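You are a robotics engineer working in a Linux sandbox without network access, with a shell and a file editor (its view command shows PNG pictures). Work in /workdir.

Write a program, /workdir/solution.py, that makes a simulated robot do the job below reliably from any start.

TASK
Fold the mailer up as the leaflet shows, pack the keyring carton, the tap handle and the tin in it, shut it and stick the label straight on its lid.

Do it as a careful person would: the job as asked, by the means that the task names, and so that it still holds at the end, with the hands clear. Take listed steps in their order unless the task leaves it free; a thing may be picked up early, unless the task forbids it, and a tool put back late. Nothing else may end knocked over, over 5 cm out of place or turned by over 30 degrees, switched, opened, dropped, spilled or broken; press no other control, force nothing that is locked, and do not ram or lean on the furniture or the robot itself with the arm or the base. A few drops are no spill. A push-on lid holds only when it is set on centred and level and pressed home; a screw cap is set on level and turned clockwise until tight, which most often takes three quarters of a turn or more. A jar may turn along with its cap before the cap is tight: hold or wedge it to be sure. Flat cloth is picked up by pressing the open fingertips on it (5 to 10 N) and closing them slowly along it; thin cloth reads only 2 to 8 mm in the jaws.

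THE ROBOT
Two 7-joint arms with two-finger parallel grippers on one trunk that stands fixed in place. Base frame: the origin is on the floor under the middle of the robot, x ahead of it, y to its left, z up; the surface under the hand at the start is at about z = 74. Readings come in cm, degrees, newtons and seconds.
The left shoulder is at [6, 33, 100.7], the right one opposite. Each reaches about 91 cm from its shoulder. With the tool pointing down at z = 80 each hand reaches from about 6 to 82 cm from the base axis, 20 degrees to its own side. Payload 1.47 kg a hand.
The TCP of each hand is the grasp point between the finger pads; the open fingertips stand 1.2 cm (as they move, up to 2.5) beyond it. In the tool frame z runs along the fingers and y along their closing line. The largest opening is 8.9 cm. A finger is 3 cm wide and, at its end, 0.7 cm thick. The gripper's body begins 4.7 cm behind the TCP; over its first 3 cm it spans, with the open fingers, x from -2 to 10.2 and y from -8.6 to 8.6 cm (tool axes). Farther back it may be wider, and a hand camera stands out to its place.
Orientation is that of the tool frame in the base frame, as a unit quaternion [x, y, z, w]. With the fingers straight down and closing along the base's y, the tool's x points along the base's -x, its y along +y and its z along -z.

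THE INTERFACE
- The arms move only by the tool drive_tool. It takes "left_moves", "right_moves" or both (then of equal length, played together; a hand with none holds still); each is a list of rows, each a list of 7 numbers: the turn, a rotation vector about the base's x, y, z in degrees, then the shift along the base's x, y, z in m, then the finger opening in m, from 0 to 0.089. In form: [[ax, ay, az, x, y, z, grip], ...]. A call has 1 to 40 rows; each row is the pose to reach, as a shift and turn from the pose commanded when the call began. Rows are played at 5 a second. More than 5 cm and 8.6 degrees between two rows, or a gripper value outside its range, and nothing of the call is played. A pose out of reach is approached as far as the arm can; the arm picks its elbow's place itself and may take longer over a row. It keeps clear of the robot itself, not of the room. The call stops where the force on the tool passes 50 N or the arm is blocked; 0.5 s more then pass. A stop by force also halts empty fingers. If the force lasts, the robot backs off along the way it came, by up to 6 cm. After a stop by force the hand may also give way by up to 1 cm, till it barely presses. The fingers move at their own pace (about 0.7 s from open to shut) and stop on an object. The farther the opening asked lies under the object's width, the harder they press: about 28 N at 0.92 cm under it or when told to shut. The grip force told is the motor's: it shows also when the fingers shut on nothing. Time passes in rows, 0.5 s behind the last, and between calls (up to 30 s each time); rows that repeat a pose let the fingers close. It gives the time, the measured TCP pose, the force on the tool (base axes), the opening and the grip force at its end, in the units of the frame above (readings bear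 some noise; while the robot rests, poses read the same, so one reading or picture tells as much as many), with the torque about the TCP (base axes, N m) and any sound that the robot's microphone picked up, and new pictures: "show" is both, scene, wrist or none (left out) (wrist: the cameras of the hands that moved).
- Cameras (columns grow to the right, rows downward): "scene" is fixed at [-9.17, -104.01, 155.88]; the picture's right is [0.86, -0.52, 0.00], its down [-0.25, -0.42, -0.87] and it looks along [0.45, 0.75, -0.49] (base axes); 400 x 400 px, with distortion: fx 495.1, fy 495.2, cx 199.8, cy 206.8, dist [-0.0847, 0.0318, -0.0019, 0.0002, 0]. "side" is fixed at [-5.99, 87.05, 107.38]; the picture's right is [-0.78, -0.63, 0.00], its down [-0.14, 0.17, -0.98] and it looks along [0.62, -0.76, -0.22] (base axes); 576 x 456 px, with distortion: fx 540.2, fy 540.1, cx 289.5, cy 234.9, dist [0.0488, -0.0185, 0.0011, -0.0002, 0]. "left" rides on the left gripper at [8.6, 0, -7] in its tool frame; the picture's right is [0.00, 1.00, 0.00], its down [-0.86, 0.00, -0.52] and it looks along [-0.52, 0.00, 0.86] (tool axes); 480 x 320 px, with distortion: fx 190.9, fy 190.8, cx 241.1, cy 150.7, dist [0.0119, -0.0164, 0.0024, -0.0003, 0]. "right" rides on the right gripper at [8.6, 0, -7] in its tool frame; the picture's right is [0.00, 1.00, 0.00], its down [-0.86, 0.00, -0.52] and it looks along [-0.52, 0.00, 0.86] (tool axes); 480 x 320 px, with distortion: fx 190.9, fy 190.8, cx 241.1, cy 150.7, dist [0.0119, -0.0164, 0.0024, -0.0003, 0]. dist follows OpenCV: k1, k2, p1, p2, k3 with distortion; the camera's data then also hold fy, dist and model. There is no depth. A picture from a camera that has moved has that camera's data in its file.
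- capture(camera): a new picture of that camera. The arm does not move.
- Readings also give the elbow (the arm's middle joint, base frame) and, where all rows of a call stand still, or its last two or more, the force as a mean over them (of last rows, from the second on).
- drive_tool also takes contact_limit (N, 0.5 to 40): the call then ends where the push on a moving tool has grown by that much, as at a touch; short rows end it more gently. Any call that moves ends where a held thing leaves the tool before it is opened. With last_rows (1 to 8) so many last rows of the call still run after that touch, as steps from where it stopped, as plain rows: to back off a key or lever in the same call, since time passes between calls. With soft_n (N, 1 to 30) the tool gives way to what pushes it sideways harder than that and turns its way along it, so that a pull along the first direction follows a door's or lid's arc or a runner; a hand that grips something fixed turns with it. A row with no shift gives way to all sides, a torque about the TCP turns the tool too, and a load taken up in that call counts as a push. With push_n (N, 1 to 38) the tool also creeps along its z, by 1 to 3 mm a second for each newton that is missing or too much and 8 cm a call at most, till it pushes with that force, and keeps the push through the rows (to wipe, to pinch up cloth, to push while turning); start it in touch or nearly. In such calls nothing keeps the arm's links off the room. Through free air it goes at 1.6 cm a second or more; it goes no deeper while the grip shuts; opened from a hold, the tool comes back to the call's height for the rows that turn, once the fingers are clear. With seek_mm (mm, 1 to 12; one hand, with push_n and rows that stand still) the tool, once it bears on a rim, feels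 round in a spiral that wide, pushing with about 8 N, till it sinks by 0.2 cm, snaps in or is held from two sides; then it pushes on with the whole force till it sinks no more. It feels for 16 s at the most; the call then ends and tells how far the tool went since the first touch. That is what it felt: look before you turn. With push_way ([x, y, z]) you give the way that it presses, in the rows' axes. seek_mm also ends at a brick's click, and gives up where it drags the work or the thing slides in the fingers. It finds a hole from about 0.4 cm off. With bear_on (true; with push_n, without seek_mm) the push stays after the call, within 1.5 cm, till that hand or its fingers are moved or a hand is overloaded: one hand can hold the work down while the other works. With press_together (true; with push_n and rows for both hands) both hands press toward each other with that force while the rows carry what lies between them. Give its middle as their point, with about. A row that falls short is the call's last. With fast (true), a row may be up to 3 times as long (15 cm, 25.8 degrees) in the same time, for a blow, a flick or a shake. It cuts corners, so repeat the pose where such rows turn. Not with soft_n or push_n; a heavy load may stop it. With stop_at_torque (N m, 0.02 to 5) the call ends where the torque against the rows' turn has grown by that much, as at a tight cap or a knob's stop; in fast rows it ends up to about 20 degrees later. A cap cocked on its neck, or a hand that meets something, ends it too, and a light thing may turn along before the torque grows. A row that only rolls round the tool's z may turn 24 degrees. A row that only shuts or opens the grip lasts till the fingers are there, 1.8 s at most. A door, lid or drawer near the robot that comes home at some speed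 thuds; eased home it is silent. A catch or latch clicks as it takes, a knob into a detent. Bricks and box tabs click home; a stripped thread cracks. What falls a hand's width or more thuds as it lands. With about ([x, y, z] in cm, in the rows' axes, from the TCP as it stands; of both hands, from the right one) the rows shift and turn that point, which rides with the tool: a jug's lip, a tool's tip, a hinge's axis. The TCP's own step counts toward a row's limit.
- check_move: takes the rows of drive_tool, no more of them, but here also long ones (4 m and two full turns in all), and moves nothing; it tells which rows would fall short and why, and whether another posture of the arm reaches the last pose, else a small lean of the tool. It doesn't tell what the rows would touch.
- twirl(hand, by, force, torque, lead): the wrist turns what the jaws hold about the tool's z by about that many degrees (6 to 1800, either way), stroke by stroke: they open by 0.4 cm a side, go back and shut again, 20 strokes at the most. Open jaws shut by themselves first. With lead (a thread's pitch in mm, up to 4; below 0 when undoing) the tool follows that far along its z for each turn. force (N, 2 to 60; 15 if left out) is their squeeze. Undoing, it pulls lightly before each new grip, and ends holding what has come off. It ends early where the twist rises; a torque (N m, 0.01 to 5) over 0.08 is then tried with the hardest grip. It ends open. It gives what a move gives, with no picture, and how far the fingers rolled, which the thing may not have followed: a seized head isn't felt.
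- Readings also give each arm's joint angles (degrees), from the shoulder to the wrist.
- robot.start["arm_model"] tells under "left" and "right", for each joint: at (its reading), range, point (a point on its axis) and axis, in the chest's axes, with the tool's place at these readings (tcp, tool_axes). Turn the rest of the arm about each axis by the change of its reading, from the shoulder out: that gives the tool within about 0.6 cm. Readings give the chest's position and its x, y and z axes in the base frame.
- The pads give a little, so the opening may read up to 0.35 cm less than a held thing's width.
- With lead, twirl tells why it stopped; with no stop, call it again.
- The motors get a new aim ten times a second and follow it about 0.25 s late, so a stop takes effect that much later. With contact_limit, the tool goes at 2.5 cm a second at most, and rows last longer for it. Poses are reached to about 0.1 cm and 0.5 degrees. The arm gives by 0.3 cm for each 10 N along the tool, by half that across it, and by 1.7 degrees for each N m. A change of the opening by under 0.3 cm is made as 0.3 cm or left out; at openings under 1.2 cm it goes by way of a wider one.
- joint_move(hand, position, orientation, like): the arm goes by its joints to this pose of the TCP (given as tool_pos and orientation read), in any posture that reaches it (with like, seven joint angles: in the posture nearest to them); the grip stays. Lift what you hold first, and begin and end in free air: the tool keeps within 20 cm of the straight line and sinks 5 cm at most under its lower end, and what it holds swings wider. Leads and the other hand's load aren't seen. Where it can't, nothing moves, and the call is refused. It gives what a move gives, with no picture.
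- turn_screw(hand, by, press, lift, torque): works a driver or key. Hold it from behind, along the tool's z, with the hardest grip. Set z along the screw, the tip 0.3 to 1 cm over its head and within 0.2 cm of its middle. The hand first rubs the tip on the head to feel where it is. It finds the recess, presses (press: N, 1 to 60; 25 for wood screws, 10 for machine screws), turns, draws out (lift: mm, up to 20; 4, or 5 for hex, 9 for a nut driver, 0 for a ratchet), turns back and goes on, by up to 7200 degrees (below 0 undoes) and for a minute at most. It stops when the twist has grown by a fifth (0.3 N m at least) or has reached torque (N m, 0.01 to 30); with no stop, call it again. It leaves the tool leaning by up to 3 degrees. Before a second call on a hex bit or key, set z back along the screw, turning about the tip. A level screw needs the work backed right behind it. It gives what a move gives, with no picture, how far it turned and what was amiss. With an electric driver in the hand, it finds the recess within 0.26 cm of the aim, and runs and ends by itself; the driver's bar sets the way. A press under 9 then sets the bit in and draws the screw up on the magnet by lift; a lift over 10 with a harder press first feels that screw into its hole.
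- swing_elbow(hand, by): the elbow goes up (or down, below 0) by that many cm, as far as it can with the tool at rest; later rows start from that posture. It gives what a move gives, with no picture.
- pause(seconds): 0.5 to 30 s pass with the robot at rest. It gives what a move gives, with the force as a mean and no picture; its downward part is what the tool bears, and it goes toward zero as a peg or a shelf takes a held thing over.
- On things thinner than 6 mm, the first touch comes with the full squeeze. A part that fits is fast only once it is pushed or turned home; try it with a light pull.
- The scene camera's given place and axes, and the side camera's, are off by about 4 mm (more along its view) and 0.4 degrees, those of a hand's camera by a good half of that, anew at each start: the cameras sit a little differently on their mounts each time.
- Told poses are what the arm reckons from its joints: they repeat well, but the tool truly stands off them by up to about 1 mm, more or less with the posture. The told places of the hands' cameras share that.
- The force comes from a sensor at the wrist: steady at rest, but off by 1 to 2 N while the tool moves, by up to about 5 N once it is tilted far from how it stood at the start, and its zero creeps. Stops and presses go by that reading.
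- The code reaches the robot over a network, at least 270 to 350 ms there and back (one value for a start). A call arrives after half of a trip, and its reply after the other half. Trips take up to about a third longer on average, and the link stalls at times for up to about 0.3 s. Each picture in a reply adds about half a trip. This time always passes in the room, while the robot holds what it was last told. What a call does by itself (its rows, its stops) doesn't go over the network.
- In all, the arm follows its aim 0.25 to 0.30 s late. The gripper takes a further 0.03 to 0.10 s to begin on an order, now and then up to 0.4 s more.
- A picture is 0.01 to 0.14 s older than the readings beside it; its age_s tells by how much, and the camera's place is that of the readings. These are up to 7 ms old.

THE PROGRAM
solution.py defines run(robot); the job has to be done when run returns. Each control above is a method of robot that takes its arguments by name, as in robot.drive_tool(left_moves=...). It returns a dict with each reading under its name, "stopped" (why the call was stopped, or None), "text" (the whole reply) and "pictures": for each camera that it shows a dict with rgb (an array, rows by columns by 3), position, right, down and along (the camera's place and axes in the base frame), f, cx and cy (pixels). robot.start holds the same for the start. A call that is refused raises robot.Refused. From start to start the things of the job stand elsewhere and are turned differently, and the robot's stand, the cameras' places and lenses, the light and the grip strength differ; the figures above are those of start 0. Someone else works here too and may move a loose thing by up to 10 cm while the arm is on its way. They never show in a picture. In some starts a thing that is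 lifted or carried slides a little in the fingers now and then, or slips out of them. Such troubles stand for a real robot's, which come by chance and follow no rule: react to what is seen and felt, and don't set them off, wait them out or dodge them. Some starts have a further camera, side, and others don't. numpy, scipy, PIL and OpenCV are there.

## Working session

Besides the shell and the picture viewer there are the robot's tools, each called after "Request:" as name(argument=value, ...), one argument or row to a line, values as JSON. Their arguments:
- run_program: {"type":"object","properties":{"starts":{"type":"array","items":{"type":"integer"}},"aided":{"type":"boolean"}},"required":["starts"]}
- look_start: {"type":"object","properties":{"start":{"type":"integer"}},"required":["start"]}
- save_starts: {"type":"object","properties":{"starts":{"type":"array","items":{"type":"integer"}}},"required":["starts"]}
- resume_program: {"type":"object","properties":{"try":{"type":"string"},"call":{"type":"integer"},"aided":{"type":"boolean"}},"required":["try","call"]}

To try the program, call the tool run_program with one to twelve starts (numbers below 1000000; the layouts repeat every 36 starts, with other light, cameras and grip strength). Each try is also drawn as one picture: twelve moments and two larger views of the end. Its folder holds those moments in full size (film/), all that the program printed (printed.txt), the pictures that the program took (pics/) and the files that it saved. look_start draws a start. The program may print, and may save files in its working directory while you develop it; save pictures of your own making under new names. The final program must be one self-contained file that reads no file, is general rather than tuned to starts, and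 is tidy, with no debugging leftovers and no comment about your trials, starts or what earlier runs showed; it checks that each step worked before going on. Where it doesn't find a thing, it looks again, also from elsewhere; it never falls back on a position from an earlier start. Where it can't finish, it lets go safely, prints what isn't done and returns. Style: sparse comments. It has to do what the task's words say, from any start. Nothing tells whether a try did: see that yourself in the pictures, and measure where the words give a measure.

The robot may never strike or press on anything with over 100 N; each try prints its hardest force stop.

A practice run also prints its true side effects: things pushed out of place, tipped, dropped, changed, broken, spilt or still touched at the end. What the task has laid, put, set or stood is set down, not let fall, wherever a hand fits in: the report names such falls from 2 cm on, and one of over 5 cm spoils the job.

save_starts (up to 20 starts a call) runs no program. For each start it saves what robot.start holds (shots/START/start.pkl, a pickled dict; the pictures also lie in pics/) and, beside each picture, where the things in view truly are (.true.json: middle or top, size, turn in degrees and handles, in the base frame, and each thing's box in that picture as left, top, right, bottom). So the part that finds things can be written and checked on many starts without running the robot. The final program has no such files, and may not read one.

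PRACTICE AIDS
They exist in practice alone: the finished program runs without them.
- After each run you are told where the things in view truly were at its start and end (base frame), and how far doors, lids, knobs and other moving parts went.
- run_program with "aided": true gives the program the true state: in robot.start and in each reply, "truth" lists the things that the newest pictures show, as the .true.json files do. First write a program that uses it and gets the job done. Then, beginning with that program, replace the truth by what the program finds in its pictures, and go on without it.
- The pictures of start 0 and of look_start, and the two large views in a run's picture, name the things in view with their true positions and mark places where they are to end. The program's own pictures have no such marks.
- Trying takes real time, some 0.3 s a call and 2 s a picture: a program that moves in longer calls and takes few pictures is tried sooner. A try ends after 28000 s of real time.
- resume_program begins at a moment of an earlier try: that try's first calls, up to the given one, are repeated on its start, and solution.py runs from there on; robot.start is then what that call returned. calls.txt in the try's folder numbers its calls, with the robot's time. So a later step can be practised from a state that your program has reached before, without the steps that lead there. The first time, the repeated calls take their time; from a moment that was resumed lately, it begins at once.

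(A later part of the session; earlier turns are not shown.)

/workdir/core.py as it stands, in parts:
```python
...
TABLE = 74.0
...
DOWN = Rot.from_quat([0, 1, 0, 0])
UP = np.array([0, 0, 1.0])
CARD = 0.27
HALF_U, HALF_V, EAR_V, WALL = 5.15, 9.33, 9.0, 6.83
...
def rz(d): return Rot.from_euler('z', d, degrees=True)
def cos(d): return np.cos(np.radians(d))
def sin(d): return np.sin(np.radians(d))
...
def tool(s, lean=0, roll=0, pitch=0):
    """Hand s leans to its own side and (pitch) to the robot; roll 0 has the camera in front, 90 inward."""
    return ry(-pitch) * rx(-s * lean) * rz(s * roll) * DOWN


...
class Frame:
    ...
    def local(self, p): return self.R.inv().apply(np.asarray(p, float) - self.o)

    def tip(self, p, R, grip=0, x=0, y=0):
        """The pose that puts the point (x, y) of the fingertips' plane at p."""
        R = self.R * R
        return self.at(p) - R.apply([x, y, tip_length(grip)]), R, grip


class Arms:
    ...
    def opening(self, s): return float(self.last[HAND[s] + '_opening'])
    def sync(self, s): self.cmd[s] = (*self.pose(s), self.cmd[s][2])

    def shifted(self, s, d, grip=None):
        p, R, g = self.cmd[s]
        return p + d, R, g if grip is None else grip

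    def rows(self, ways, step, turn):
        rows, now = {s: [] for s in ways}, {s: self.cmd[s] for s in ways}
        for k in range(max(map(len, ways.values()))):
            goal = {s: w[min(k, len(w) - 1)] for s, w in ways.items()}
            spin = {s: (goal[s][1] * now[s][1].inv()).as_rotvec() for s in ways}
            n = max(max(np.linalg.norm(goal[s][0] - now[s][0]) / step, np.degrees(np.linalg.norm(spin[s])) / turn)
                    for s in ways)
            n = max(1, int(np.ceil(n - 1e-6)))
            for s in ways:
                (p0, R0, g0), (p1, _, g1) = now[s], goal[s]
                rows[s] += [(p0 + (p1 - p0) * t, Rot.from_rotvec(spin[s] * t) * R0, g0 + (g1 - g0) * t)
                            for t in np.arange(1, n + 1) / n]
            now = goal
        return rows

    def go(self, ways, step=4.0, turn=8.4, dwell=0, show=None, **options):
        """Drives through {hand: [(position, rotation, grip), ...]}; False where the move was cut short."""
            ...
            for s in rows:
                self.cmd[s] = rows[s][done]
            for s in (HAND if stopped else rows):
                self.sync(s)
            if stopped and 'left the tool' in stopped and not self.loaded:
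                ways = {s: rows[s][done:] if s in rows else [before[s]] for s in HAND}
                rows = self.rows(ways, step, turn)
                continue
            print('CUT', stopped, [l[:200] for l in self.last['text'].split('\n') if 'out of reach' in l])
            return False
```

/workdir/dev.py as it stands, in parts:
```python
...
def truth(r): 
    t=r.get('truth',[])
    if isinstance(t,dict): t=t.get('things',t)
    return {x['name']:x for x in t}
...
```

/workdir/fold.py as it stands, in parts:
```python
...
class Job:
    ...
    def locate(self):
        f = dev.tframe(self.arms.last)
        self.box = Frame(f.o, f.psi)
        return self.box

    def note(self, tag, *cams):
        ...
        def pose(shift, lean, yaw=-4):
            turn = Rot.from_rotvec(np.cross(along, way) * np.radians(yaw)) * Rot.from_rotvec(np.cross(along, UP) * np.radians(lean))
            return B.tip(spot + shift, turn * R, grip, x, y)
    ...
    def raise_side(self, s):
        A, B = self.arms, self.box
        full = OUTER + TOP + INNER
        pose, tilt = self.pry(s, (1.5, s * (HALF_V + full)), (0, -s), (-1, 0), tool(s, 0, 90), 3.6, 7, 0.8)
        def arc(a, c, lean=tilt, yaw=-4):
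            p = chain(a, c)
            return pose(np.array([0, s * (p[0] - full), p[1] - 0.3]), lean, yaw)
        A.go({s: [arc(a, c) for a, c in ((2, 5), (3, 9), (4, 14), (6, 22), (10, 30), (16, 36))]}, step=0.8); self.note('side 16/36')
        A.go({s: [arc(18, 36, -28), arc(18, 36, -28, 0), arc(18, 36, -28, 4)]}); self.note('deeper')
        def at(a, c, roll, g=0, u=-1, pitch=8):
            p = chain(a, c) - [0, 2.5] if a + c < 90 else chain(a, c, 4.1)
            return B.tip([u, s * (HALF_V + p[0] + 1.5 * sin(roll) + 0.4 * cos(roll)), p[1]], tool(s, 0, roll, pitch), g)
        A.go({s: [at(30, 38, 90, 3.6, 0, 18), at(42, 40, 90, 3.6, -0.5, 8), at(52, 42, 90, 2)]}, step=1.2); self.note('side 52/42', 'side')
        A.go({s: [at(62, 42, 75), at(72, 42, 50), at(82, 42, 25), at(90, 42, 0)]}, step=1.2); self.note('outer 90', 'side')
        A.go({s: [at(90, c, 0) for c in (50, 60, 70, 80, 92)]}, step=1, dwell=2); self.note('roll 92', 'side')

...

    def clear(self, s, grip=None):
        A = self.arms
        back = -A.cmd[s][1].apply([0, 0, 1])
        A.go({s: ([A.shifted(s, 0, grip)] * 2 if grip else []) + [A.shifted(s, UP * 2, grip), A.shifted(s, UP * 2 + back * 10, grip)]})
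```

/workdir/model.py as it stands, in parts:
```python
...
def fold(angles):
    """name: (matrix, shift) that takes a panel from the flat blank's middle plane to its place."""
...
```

Request:
resume_program(
  try="runs/032_start0",
  call=91,
  aided=true,
)

```text
start 0: the program ran to its end; ended at 291 s after 56 calls; force stops 0; side effects: none; picture: runs/033_start0/film.png
truly, at the start (base frame, cm): mailer middle [41.9, -0.4, 74.1], turned -100.0 degrees; keyring carton middle [64.9, 17.5, 74.8], turned 1.0 degrees; mailer inside top [42.3, -0.4, 74.3], turned -100.0 degrees; tap handle middle [52.5, 32.3, 74.9], turned 118.0 degrees; tin middle [35.6, 27.1, 74.9], turned 21.0 degrees; label middle [54.5, -34.6, 81.6], turned -61.0 degrees; mailer right outer wall middle [39.7, -12.9, 74.1], turned to -0.0 degrees (shut 90.0, open 0.0); mailer left inner wall middle [45.3, 19.5, 74.1], turned to -0.0 degrees (shut 90.0, open 0.0); mailer right front ear middle [31.7, -10.0, 74.1], turned to -0.0 degrees (shut 90.0, open 0.0); mailer right wall top middle [39.0, -16.6, 74.1], turned to -0.0 degrees (shut 90.0, open 0.0); mailer right inner wall middle [38.4, -20.2, 74.1], turned to -0.0 degrees (shut 90.0, open 0.0); mailer left wall top middle [44.7, 15.9, 74.1], turned to -0.0 degrees (shut 90.0, open 0.0); mailer right back ear middle [48.2, -12.9, 74.1], turned to 0.0 degrees (shut 90.0, open 0.0); mailer front wall middle [33.5, 1.1, 74.1], turned to 0.0 degrees (shut 90.0, open 0.0); mailer back wall middle [50.3, -1.8, 74.1], turned to -0.0 degrees (shut 90.0, open 0.0); mailer left outer wall middle [44.1, 12.2, 74.1], turned to -0.0 degrees (shut 90.0, open 0.0)
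truly, at the end (base frame, cm): mailer middle [42.8, -0.5, 74.1], turned -100.0 degrees; keyring carton middle [64.9, 17.5, 74.8], turned 1.0 degrees; mailer inside top [43.2, -0.6, 74.3], turned -100.0 degrees; tap handle middle [52.5, 32.3, 74.9], turned 118.0 degrees; tin middle [35.6, 27.1, 74.9], turned 21.0 degrees; label middle [54.5, -34.6, 81.6], turned -61.0 degrees; mailer right lid wing middle [45.8, -11.9, 85.9], turned to -1.2 degrees (shut 90.0, open 0.0); mailer right wall top middle [41.3, -9.4, 80.9], turned to 94.1 degrees (shut 90.0, open 0.0); mailer left wall top middle [44.3, 8.3, 80.9], turned to 92.9 degrees (shut 90.0, open 0.0); mailer left lid wing middle [49.4, 9.2, 85.9], turned to 1.1 degrees (shut 90.0, open 0.0); mailer right outer wall middle [41.2, -9.8, 77.6], turned to 89.6 degrees (shut 90.0, open 0.0); mailer left front ear middle [41.5, 8.8, 77.4], turned to 89.5 degrees (shut 90.0, open 0.0); mailer right inner wall middle [41.3, -9.1, 77.6], turned to 85.3 degrees (shut 90.0, open 0.0); mailer left outer wall middle [44.4, 8.7, 77.6], turned to 89.6 degrees (shut 90.0, open 0.0); mailer left inner wall middle [44.3, 8.0, 77.6], turned to 86.5 degrees (shut 90.0, open 0.0); mailer tuck flap middle [47.0, -1.3, 93.9], turned to -0.0 degrees (shut 90.0, open 0.0)
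truly, parts that move: mailer right outer wall turns from 90 (shut) to 0 (open) degrees: -0 at the start, -1.9 to 90.4 on the way, 89.6 at the end; mailer left inner wall turns from 90 (shut) to 0 (open) degrees: -0 at the start, -0 to 110 on the way, 86.5 at the end; mailer right front ear turns from 90 (shut) to 0 (open) degrees: -0 at the start, -0 to 171.5 on the way, 94.2 at the end; mailer right wall top turns from 90 (shut) to 0 (open) degrees: -0 at the start, -0.9 to 98.7 on the way, 94.1 at the end; mailer right inner wall turns from 90 (shut) to 0 (open) degrees: -0 at the start, -0 to 110 on the way, 85.3 at the end; mailer left wall top turns from 90 (shut) to 0 (open) degrees: -0 at the start, -0.9 to 99.3 on the way, 92.9 at the end; mailer right back ear turns from 90 (shut) to 0 (open) degrees: 0 at the start, -53.4 to 163.1 on the way, 89.4 at the end; mailer front wall turns from 90 (shut) to 0 (open) degrees: 0 at the start, 0 to 130.1 on the way, 90 at the end
195 straddle L0,0,0 R-1,-4,15 FW=89 LBE=90 LFE=92 LIW=8 LOW=86 LWT=79 L=6 RBE=91 @42.8,-0.7,-10,t0
199 down L0,0,2 R-1,-2,14 BW=88 LIW=43 LOW=90 LWT=99 
202 pinched 1.56 L-0,-3,2 R0,0,12 LFE=90 LIW=110 LWT=68 @42.8,-0.6,-10,t0
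205 side free L0,0,-1 R-0,-0,13 LIW=101 LWT=78 @42.8,-0.5,-10,t0
  >> heard: click
209 pressed L-12,4,25 R1,1,12 LIW=85 LWT=94 @42.8,-0.6,-10,t0
219 clear L0,0,-0 R0,0,-0  @42.7,-0.6,-10,t0
225 grip 0.32 L-2,2,14 R0,-0,0  @42.8,-0.4,-10,t0
230 ear 100 L-2,2,13 R-1,-2,-0 RFE=99 @43.0,-0.4,-9,t0
233 ear 160 L-0,0,12 R2,0,0 RFE=172 @42.9,-0.5,-10,t0
236 ear free L-1,2,12 R0,0,0  
245 edge 0.02 0.12 L0,-0,11 R-1,-3,5  
246 unloaded L-0,0,12 R-0,-3,0  
248 nudged L-1,3,12 R-1,-4,0 RIW=2 RWT=2 @43.0,-0.3,-10,t0
249 handed L-1,4,12 R-1,-4,0  @43.0,-0.3,-9,t0
252 side 16/36 L-0,2,11 R-1,-2,1 RIW=14 RWT=14 
255 deeper L0,2,11 R0,-3,2 ROW=20 RWT=23 @42.9,-0.4,-10,t0
257 side 52/42 L-1,9,13 R-0,-15,1 FW=91 RIW=12 ROW=48 RWT=28 @43.1,-0.1,-9,t2
261 outer 90 L0,-1,8 R-0,-2,1 RWT=32 @42.8,-0.5,-10,t0
264 roll 92 L-0,-0,10 R0,-0,2 RFE=95 ROW=90 RWT=81 
266 straddle L-0,0,10 R-0,0,1 RIW=10 ROW=84 
270 down L0,0,9 R0,-1,1 RIW=45 ROW=90 RWT=99 
273 pinched 0.97 L-1,-0,10 R-0,-2,5 RIW=110 RWT=70 @42.8,-0.6,-10,t0
276 side free L-0,-1,10 R0,-0,0 RIW=103 RWT=76 
  >> heard: click
280 pressed L0,-2,8 R-6,-6,28 RIW=85 RWT=94 @42.8,-0.5,-10,t0
290 clear L-0,0,-0 R-0,0,0 RBE=89
```

```bash
cd /workdir
tail -2 runs/033_start0/calls.txt
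python3 - <<'E'
s=open('/workdir/fold.py').read()
s=s.replace("""[at(30, 38, 90, 3.6, 0, 18), at(42, 40, 90, 3.6, -0.5, 8), at(52, 42, 90, 2)]""","""[at(30, 38, 90, 3.6, -0.5, 22), at(42, 40, 90, 2.5, -1.2, 18), at(52, 42, 80, 0, -1.4, 16)]""")
s=s.replace("""[at(62, 42, 75), at(72, 42, 50), at(82, 42, 25), at(90, 42, 0)]""","""[at(62, 42, 60, 0, -1.4, 16), at(72, 42, 40, 0, -1.4, 16), at(82, 42, 20, 0, -1.2, 13), at(90, 42, 0)]""")
i=s.index("    def clear(")
s=s[:i]+'''    def pack(self, name):
        A, s = self.arms, 1
        t = None
        for c in ('scene', 'side', 'left'):
            t = t or dev.truth(A.robot.capture(camera=c)).get(name)
        width, thick = t['size'][1:]
        pitch, roll, u, floor = {'keyring carton': (8, 0, 0.45, CARD), 'tin': (8, 0, -0.5, CARD + 1.7), 'tap handle': (0, 90, -0.7, CARD + 3.5)}[name]
        spot = np.array(t['centre'][:2])
        home = np.degrees(np.arctan2(*(spot - [6, 33 * s])[::-1]))
        yaw = home + 40 if name == 'tin' else home + 20 + (t['yaw'] - home - 20) % 180
        F, R = Frame(spot, yaw), tool(s, 0, 0, pitch)
        low = 0.6
        A.travel(s, F.tip([0, 0, 10], R, width + 2))
        A.go({s: [F.tip([0, 0, low], R, width + 2), F.tip([0, 0, low], R, width + 0.3), F.tip([0, 0, low], R, width - 1)]}, dwell=3)
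        self.note(f'grip {A.opening(s)}')
        A.loaded = True
        A.go({s: [A.shifted(s, UP * 12)]})
        B, Q = self.box, tool(s, 0, roll, pitch or 14)
        def at(h, g=width - 1, back=0): return B.tip([u - back, 0, floor + low + h], Q, width)[:2] + (g,)
        A.travel(s, at(11, back=2))
        A.go({s: [at(6, back=0.8), at(1.5)]}); self.note('above', 'side')
        A.go({s: [at(-0.5)]}, contact_limit=4); self.note(f'down {B.local(A.pose(s)[0]) - B.local(at(0)[0])}', 'side')
        A.loaded = False
        A.go({s: [A.shifted(s, 0, width + 0.5)] * 3 + [at(6, width + 0.5, 0.8), at(11, width + 0.5, 2)]}); self.note('packed', 'side', 'left')

    def pinch_wall(self, s):
        A, B = self.arms, self.box
        R = tool(s, 0, 0, 25)
        def at(d, g, down=0): return B.tip([-2.6 - d * sin(25), s * 8.98, 4.5 + d * cos(25) - down], R, g)
        A.travel(s, at(9, 4))
        A.go({s: [at(0, 4), at(0, 2), at(0, 0)]}, dwell=3)
        A.go({s: [at(0, 0, 0.4)]}, dwell=1); self.note(f'wall {A.opening(s)}')

    def wing(self, s):
        A, B = self.arms, self.box
        def at(u, v, swing, h=11.8): return B.tip([HALF_U + u, s * (8.22 + v), h], rz(s * swing) * tool(s, 48, 90), 0)
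        A.travel(s, at(3, 12, -8, 17))
        A.go({s: [at(3, 4.8, -8)]})
        A.go({s: [at(0, 4.8, -8), at(-2.5, 4.4, 8)]}, step=1.2); self.note('wing 45', 'side')
        A.go({s: [at(-4.2, 3.2, 30), at(-5, 1.2, 45)]}, step=1.2); self.note('wing 90', 'side')
        A.go({s: [at(-4.7, -1.5, 55), at(-3.5, -3.4, 62), at(-1.6, -4.3, 66)]}, step=1.2, dwell=8); self.note('wing 160', 'side')
        A.go({s: [at(-4.5, -4, 62), at(-7, -2.5, 55, 13), at(-9, 1, 45, 16), at(-9, 8, 25, 18)]}, step=2); self.note('wing free', 'side', 'scene')

    def flap(self, s):
        A, B = self.arms, self.box
        top = 0.135 + WALL + 9.94
        def at(a, g, out=0): return B.tip([HALF_U - 4 * sin(a), s * (5 + out), top + 4 * cos(a)], tool(s, 90, 90 - a), g)
        A.travel(s, at(0, 5, 12))
        A.go({s: [at(0, 5), at(0, 1.5), at(0, 0.7)]}, dwell=2); self.note('caged', 'side')
        A.go({s: [at(a, 0.7) for a in range(10, 91, 10)]}, dwell=5); self.note('flap 90', 'side')
        A.go({s: [at(a, 0.7) for a in (80, 65, 50)] + [at(50, 3), at(50, 3), at(50, 3, 8)]}); self.note('flap free', 'side', 'scene')

'''+s[i:]
open('/workdir/fold.py','w').write(s)
s=open('/workdir/core.py').read()
s=s.replace("    def rows(self, ways","""    def travel(self, s, goal, **options):
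        \"\"\"Through free air, rolling the way round that keeps the last joint off its stop.\"\"\"
        def split(p, R, _):
            z = R.apply(UP)
            axis = np.cross(-UP, z)
            tilt = axis / max(np.linalg.norm(axis), 1e-9) * np.arccos(np.clip(-z[2], -1, 1))
            x = Rot.from_rotvec(-tilt).apply(R.apply([-1, 0, 0]))
            wrist = p - 25 * z
            home = np.degrees(np.arctan2(wrist[1] - 33 * s, wrist[0] - 6)) - 10 * s
            return tilt, home + s * (s * (np.degrees(np.arctan2(x[1], x[0])) - home) % 360)
        (p0, _, g0), (p1, _, g1) = self.cmd[s], goal
        (tilt0, roll0), (tilt1, roll1) = split(*self.cmd[s]), split(*goal)
        way = [(p0 + (p1 - p0) * t, Rot.from_rotvec(tilt0 + (tilt1 - tilt0) * t) * rz(roll0 + (roll1 - roll0) * t) * DOWN, g0 + (g1 - g0) * t)
               for t in (0.25, 0.5, 0.75, 1)]
        return self.go({s: way}, **options)

    def rows(self, ways""")
s=s.replace("            print('CUT'","            if stopped and 'as much as was asked' in stopped:\n                return False\n            print('CUT'")
open('/workdir/core.py','w').write(s)
E
cat > solution.py <<'E'
import sys; sys.path.insert(0,'/workdir')
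from fold import *
def run(robot):
    J=Job(robot); A=J.arms
    for n in ('keyring carton','tin','tap handle'):
        J.pack(n); B=J.locate()
    A.go({1:[B.tip([-8,14,20],tool(1,20,60),0)]})
    J.pinch_wall(-1); J.locate(); J.wing(1); J.locate()
    J.clear(-1,4); A.sync(-1); J.locate()
    J.pinch_wall(1); J.locate(); J.wing(-1); J.locate()
    J.flap(-1)
E
```

```text
146 290.0 s capture
147 290.5 s capture
```

Request:
resume_program(
  try="runs/033_start0",
  call=147,
  aided=true,
)

```text
start 0: the program ran to its end; ended at 422 s after 74 calls; force stops 4, the hardest at 64 N; side effects: so box left dust is still touched; so box right side is still touched; so box left side is still touched; so tin was dropped, not set down; tin was let fall 6 cm into its place; picture: runs/034_start0/film.png
truly, at the start (base frame, cm): mailer middle [41.9, -0.4, 74.1], turned -100.0 degrees; keyring carton middle [64.9, 17.5, 74.8], turned 1.0 degrees; mailer inside top [42.3, -0.4, 74.3], turned -100.0 degrees; tap handle middle [52.5, 32.3, 74.9], turned 118.0 degrees; tin middle [35.6, 27.1, 74.9], turned 21.0 degrees; label middle [54.5, -34.6, 81.6], turned -61.0 degrees; mailer right outer wall middle [39.7, -12.9, 74.1], turned to -0.0 degrees (shut 90.0, open 0.0); mailer left inner wall middle [45.3, 19.5, 74.1], turned to -0.0 degrees (shut 90.0, open 0.0); mailer right front ear middle [31.7, -10.0, 74.1], turned to -0.0 degrees (shut 90.0, open 0.0); mailer right wall top middle [39.0, -16.6, 74.1], turned to -0.0 degrees (shut 90.0, open 0.0); mailer right inner wall middle [38.4, -20.2, 74.1], turned to -0.0 degrees (shut 90.0, open 0.0); mailer left wall top middle [44.7, 15.9, 74.1], turned to -0.0 degrees (shut 90.0, open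 0.0); mailer right back ear middle [48.2, -12.9, 74.1], turned to 0.0 degrees (shut 90.0, open 0.0); mailer front wall middle [33.5, 1.1, 74.1], turned to 0.0 degrees (shut 90.0, open 0.0); mailer back wall middle [50.3, -1.8, 74.1], turned to -0.0 degrees (shut 90.0, open 0.0); mailer left outer wall middle [44.1, 12.2, 74.1], turned to -0.0 degrees (shut 90.0, open 0.0)
truly, at the end (base frame, cm): keyring carton middle [43.0, -0.6, 74.8], turned 170.0 degrees; tap handle middle [29.5, -9.0, 76.1], turned 98.0 degrees; tin middle [32.2, -3.3, 74.9], turned 29.0 degrees; label middle [54.5, -34.6, 81.6], turned -61.0 degrees; mailer left lid wing middle [18.7, 1.5, 79.5], turned to -16.1 degrees (shut 90.0, open 0.0); mailer left outer wall middle [22.0, 0.2, 75.2], turned to 89.6 degrees (shut 90.0, open 0.0); mailer lid middle [19.0, -9.1, 78.9], turned to 73.3 degrees (shut 90.0, open 0.0); mailer back wall middle [25.8, -9.1, 78.6], turned to 91.1 degrees (shut 90.0, open 0.0); mailer tuck flap middle [11.7, -9.1, 75.5], turned to -5.6 degrees (shut 90.0, open 0.0); mailer front wall middle [18.3, -9.1, 71.7], turned to 90.4 degrees (shut 90.0, open 0.0); mailer right lid wing middle [18.7, -19.7, 79.5], turned to -16.2 degrees (shut 90.0, open 0.0); mailer right outer wall middle [22.0, -18.5, 75.2], turned to 89.6 degrees (shut 90.0, open 0.0); label feeder middle [59.9, -31.7, 77.7], turned -61.0 degrees
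truly, parts that move: mailer right outer wall turns from 90 (shut) to 0 (open) degrees: -0 at the start, -0 to 90.4 on the way, 89.6 at the end; mailer left inner wall turns from 90 (shut) to 0 (open) degrees: -0 at the start, -0 to 110 on the way, 84.3 at the end; mailer right front ear turns from 90 (shut) to 0 (open) degrees: -0 at the start, -0 to 171.5 on the way, 89.4 at the end; mailer right wall top turns from 90 (shut) to 0 (open) degrees: -0 at the start, -0.7 to 98.8 on the way, 93.8 at the end; mailer right inner wall turns from 90 (shut) to 0 (open) degrees: -0 at the start, -0 to 110 on the way, 85.6 at the end; mailer left wall top turns from 90 (shut) to 0 (open) degrees: -0 at the start, -0 to 99.3 on the way, 95.1 at the end; mailer right back ear turns from 90 (shut) to 0 (open) degrees: 0 at the start, 0 to 90.8 on the way, 89.5 at the end; mailer front wall turns from 90 (shut) to 0 (open) degrees: 0 at the start, 0 to 91.1 on the way, 90.4 at the end
 at 64 N (the readings are from after the stop); the commanded pose is now the measured one []
327 above L-1,0,5 R-0,-0,0 LFE=91 LIW=85 LOW=90 LWT=94 L=37 @24.2,-6.8,3,t38
329 down [-1.09877002 -0.4339332   5.17300151] L0,-1,2 R0,-0,0 L=33 @24.2,-6.8,2,t38
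331 packed L-0,-0,-0 R-0,-0,0 L=29 TF=-4 @23.9,-6.9,0,t39
340 grip 2.49 L-0,0,-0 R-0,-0,0  @24.3,-6.9,0,t42
348 above L-6,6,23 R-0,-0,0 LLW=-7 L=63 RLW=-7 
350 down [-0.4126142  -0.34        2.81401642] L-2,2,6 R-0,0,0 LLW=-4 L=58 RLW=-4 @24.3,-7.0,0,t42
353 packed L0,0,-0 R-0,0,0 LLW=-1 L=35 RLW=-1 
CUT stopped in row 5 (right hand): the force on the tool passed its limit at 59 N (the readings are from after the stop); the commanded pose is now the measured one []
CUT None ["right hand out of reach, approached as far as the arm can: row 1 (row 1: the arm would meet the robot's body; short by 0.4 cm and 0.0 degrees)"]
364 wall 3.04 L0,0,-1 R-14,2,31 LLW=-20 L=81 RLW=-21 TF=-8 @23.5,-6.9,2,t38
371 wing 45 L0,-0,-0 R-16,6,40 LLW=-25 L=88 RLW=-26 @23.1,-7.2,1,t32
373 wing 90 L0,0,-0 R-16,6,39  @23.1,-7.3,1,t32
378 wing 160 L0,0,-0 R-16,6,37  @23.1,-7.4,0,t31
CUT None ['left hand out of reach, approached as far as the arm can: row 8 (row 8: joint 4 at its end (1 is at the shoulder); short by 0.8 cm and 2.0 degrees)']
380 wing free L-0,-0,-0 R-16,6,37 TF=-13 @23.0,-7.5,0,t31
CUT stopped in row 5 (left hand): the force on the tool passed its limit at 56 N (the readings are from after the stop); the commanded pose is now the measured one []
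CUT stopped in row 2 (left hand): the force on the tool passed its limit at 63 N (the readings are from after the stop); the commanded pose is now the measured one []
393 wall 0.0 L-0,-1,4 R-0,-0,0 LLW=-16 L=74 RLW=-16 TF=-6 @24.2,-9.3,-1,t42
401 wing 45 L-1,-0,4 R-0,-0,0  @24.3,-9.2,0,t42
CUT None ['right hand out of reach, approached as far as the arm can: row 1 (row 1: joint 2, 4 at its end (1 is at the shoulder); short by 0.3 cm and 2.0 degrees)']
402 wing 90 L-3,-0,3 R0,-0,0  
CUT None ['right hand out of reach, approached as far as the arm can: row 1 (row 1: joint 2, 4 at its end (1 is at the shoulder); short by 1.2 cm and 7.0 degrees)']
404 wing 160 L-2,-0,4 R0,-0,0  
CUT None ['right hand out of reach, approached as far as the arm can: row 1 (row 1: joint 2, 4 at its end (1 is at the shoulder); short by 1.6 cm and 8.0 degrees)']
405 wing free L-2,-0,4 R0,-0,0  
411 caged L-2,-0,4 R0,-0,0  
417 flap 90 L-2,-0,4 R0,0,0  
421 flap free L-2,-0,4 R0,0,0  @24.3,-9.1,0,t42
```

```bash
cd /workdir && head -12 runs/034_start0/printed.txt | cut -c1-200; sed -n 147,175p runs/034_start0/calls.txt | tr '\n' ';'; ls runs/034_start0/pics | grep side.png | head -12 | tr '\n' ' '; python3 - <<'E'
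import glob
from PIL import Image
fs=sorted(glob.glob('/workdir/runs/034_start0/pics/*_side.png'))
print(len(fs))
E
```

```text
298 grip 4.92 L-0,-0,-1 R-0,0,0 LBE=89 L=5 RBE=89 RFE=90 RIW=85 ROW=90 RWT=94 @42.8,-0.5,-10,t0
308 above L0,0,-1 R0,-0,0 BW=91 FW=90 L=12 @27.3,-1.7,40,t0
310 down [-0.07003921 -0.00774233 -0.39849243] L-0,0,-0 R0,-0,0  @27.0,-2.0,40,t0
313 packed L-0,0,-0 R0,-0,0  
319 grip 5.28 L0,0,-1 R-0,-0,0  
CUT stopped in row 4 (left hand): the force on the tool passed its limit at 64 N (the readings are from after the stop); the commanded pose is now the measured one []
327 above L-1,0,5 R-0,-0,0 LFE=91 LIW=85 LOW=90 LWT=94 L=37 @24.2,-6.8,3,t38
329 down [-1.09877002 -0.4339332   5.17300151] L0,-1,2 R0,-0,0 L=33 @24.2,-6.8,2,t38
331 packed L-0,-0,-0 R-0,-0,0 L=29 TF=-4 @23.9,-6.9,0,t39
340 grip 2.49 L-0,0,-0 R-0,-0,0  @24.3,-6.9,0,t42
348 above L-6,6,23 R-0,-0,0 LLW=-7 L=63 RLW=-7 
350 down [-0.4126142  -0.34        2.81401642] L-2,2,6 R-0,0,0 LLW=-4 L=58 RLW=-4 @24.3,-7.0,0,t42
147 290.5 s capture;148 290.9 s capture;149 296.0 s drive_tool;150 298.4 s drive_tool;151 299.8 s drive_tool;152 305.5 s drive_tool;153 307.9 s drive_tool;154 308.2 s capture;155 310.0 s drive_tool;156 310.3 s capture;157 312.9 s drive_tool;158 313.2 s capture;159 313.7 s capture;160 314.2 s capture;161 316.8 s drive_tool;162 319.3 s drive_tool;163 321.5 s drive_tool;164 324.9 s drive_tool;165 326.9 s drive_tool;166 327.3 s capture;167 328.7 s drive_tool;168 329.0 s capture;169 331.4 s drive_tool;170 331.7 s capture;171 332.2 s capture;172 332.7 s capture;173 336.9 s drive_tool;174 339.9 s drive_tool;175 342.1 s drive_tool;191_side.png 193_side.png 195_side.png 203_side.png 205_side.png 208_side.png 216_side.png 218_side.png 221_side.png 230_side.png 233_side.png 235_side.png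 20
```

```bash
cd /workdir && python3 - <<'E'
s=open('/workdir/fold.py').read()
s=s.replace("""        A.travel(s, F.tip([0, 0, 10], R, width + 2))
        A.go({s: [F.tip([0, 0, low], R, width + 2), ""","""        A.go({s: [A.shifted(s, UP * (TABLE + 29 - A.cmd[s][0][2]))]})
        A.travel(s, F.tip([0, 0, 26], R, width + 2))
        A.go({s: [F.tip([0, 0, 4], R, width + 2), F.tip([0, 0, low], R, width + 2), """)
s=s.replace("A.go({s: [A.shifted(s, UP * 12)]})\n        B, Q","A.go({s: [A.shifted(s, UP * 26)]})\n        B, Q")
s=s.replace("A.travel(s, at(11, back=2))","A.travel(s, at(26 - floor, back=4))").replace("A.go({s: [at(6, back=0.8), at(1.5)]})","A.go({s: [at(11, back=2), at(6, back=0.8), at(1.5)]})")
s=s.replace("at(11, width + 0.5, 2)]})","at(11, width + 0.5, 2), at(20, width + 0.5, 4)]})")
open('/workdir/fold.py','w').write(s)
s=open('/workdir/core.py').read()
s=s.replace("if 'out of reach' in l])\n            return False","if 'out of reach' in l])\n            raise SystemExit")
open('/workdir/core.py','w').write(s)
E
```

```text
(no output)
```

Request:
resume_program(
  try="runs/033_start0",
  call=147,
  aided=true,
)

```text
start 0: the program ran to its end; ended at 372 s after 42 calls; force stops 1, the hardest at 50 N; side effects: so box front is still touched; so box right roll is still touched; picture: runs/035_start0/film.png
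truly, at the start (base frame, cm): mailer middle [41.9, -0.4, 74.1], turned -100.0 degrees; keyring carton middle [64.9, 17.5, 74.8], turned 1.0 degrees; mailer inside top [42.3, -0.4, 74.3], turned -100.0 degrees; tap handle middle [52.5, 32.3, 74.9], turned 118.0 degrees; tin middle [35.6, 27.1, 74.9], turned 21.0 degrees; label middle [54.5, -34.6, 81.6], turned -61.0 degrees; mailer right outer wall middle [39.7, -12.9, 74.1], turned to -0.0 degrees (shut 90.0, open 0.0); mailer left inner wall middle [45.3, 19.5, 74.1], turned to -0.0 degrees (shut 90.0, open 0.0); mailer right front ear middle [31.7, -10.0, 74.1], turned to -0.0 degrees (shut 90.0, open 0.0); mailer right wall top middle [39.0, -16.6, 74.1], turned to -0.0 degrees (shut 90.0, open 0.0); mailer right inner wall middle [38.4, -20.2, 74.1], turned to -0.0 degrees (shut 90.0, open 0.0); mailer left wall top middle [44.7, 15.9, 74.1], turned to -0.0 degrees (shut 90.0, open 0.0); mailer right back ear middle [48.2, -12.9, 74.1], turned to 0.0 degrees (shut 90.0, open 0.0); mailer front wall middle [33.5, 1.1, 74.1], turned to 0.0 degrees (shut 90.0, open 0.0); mailer back wall middle [50.3, -1.8, 74.1], turned to -0.0 degrees (shut 90.0, open 0.0); mailer left outer wall middle [44.1, 12.2, 74.1], turned to -0.0 degrees (shut 90.0, open 0.0)
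truly, at the end (base frame, cm): mailer middle [43.9, -0.6, 74.1], turned -100.0 degrees; keyring carton middle [43.9, -0.7, 75.1], turned 171.0 degrees; tap handle middle [42.9, -0.6, 78.7], turned 82.0 degrees; tin middle [43.3, -0.7, 76.9], turned -17.0 degrees; label middle [54.5, -34.6, 81.6], turned -61.0 degrees; mailer right front ear middle [39.6, -9.0, 77.4], turned to 89.5 degrees (shut 90.0, open 0.0); mailer right wall top middle [42.3, -9.5, 80.9], turned to 93.3 degrees (shut 90.0, open 0.0); mailer right inner wall middle [42.4, -9.1, 77.6], turned to 86.1 degrees (shut 90.0, open 0.0); mailer right outer wall middle [42.3, -9.8, 77.6], turned to 89.6 degrees (shut 90.0, open 0.0); mailer front wall middle [38.8, 0.3, 77.5], turned to 90.9 degrees (shut 90.0, open 0.0); mailer right lid wing middle [46.8, -12.0, 85.9], turned to -1.1 degrees (shut 90.0, open 0.0); mailer lid middle [48.6, -1.4, 85.9], turned to 5.3 degrees (shut 90.0, open 0.0); mailer back wall middle [49.0, -1.5, 77.6], turned to 89.5 degrees (shut 90.0, open 0.0); mailer tuck flap middle [47.9, -1.3, 93.9], turned to -0.0 degrees (shut 90.0, open 0.0); mailer left lid wing middle [50.3, 9.2, 85.9], turned to 1.1 degrees (shut 90.0, open 0.0); mailer left wall top middle [45.4, 8.3, 80.9], turned to 92.5 degrees (shut 90.0, open 0.0)
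truly, parts that move: mailer right outer wall turns from 90 (shut) to 0 (open) degrees: -0 at the start, -0 to 89.6 on the way, 89.6 at the end; mailer left inner wall turns from 90 (shut) to 0 (open) degrees: -0 at the start, -0 to 86.5 on the way, 86.5 at the end; mailer right front ear turns from 90 (shut) to 0 (open) degrees: -0 at the start, -0 to 89.5 on the way, 89.5 at the end; mailer right wall top turns from 90 (shut) to 0 (open) degrees: -0 at the start, -0 to 94.1 on the way, 93.3 at the end; mailer right inner wall turns from 90 (shut) to 0 (open) degrees: -0 at the start, -0 to 86.1 on the way, 86.1 at the end; mailer left wall top turns from 90 (shut) to 0 (open) degrees: -0 at the start, -0 to 92.9 on the way, 92.5 at the end; mailer right back ear turns from 90 (shut) to 0 (open) degrees: 0 at the start, 0 to 0 on the way, 0 at the end; mailer front wall turns from 90 (shut) to 0 (open) degrees: 0 at the start, 0 to 90.9 on the way, 90.9 at the end
301 grip 4.92 L-0,-0,-0 R0,-0,0 LIW=86 LOW=90 L=5 RIW=85 ROW=90 RWT=94 @42.8,-0.5,-10,t0
312 above L0,0,-1 R-0,0,0 BW=89 FW=90 LWT=93 
314 down [-0.09787218 -0.02268983 -0.04849243] L0,0,-0 R-0,-0,0  @42.9,-0.6,-10,t0
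318 packed L-0,0,-1 R-0,-0,0  
326 grip 5.28 L-0,0,-1 R-0,0,0  
334 above L-0,-0,0 R-0,-0,0  
336 down [ 0.03915251 -0.0006151  -0.11699849] L-0,0,1 R-0,-0,0  
340 packed L0,0,-0 R-0,-0,0  
350 grip 2.49 L-0,0,-0 R0,-0,0  
358 above L-0,0,-0 R-0,-0,0  
360 down [-0.01981047  0.0446539   0.27401642] L-0,0,-0 R-0,-0,0  
363 packed L-0,0,-1 R-0,-0,0  
CUT stopped in row 5 (right hand): the force on the tool passed its limit at 50 N (the readings are from after the stop); the commanded pose is now the measured one []
```

```bash
cd /workdir
tail -8 runs/035_start0/calls.txt | tr '\n' ';'
python3 - <<'E'
s=open('/workdir/fold.py').read()
s=s.replace("""        R = tool(s, 0, 0, 25)
        def at(d, g, down=0): return B.tip([-2.6 - d * sin(25), s * 8.98, 4.5 + d * cos(25) - down], R, g)
        A.travel(s, at(9, 4))""","""        R = tool(s, 0, 0, 20)
        def at(d, g, down=0, out=0): return B.tip([-1.6 - out, s * 8.98, 4.5 + d - down], R, g)
        A.travel(s, at(10, 4, 0, 4))
        A.go({s: [at(5, 4, 0, 0.5), at(3.5, 4)]})""")
open('/workdir/fold.py','w').write(s)
E
cat > solution.py <<'E'
import sys; sys.path.insert(0,'/workdir')
from fold import *
def run(robot):
    J=Job(robot); A=J.arms; B=J.box
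    A.go({1:[B.tip([-8,14,24],tool(1,20,60),0)]})
    J.pinch_wall(-1); J.locate(); J.wing(1); J.locate()
    J.clear(-1,4); A.sync(-1); B=J.locate()
    A.go({-1:[B.tip([-7,-20,18],tool(-1,25,30),0)]})
    J.pinch_wall(1); J.locate(); J.wing(-1); J.locate()
    J.flap(-1)
E
```

```text
182 359.9 s drive_tool;183 360.2 s capture;184 363.4 s drive_tool;185 363.8 s capture;186 364.2 s capture;187 366.4 s drive_tool;188 369.6 s drive_tool;189 371.4 s drive_tool;
```

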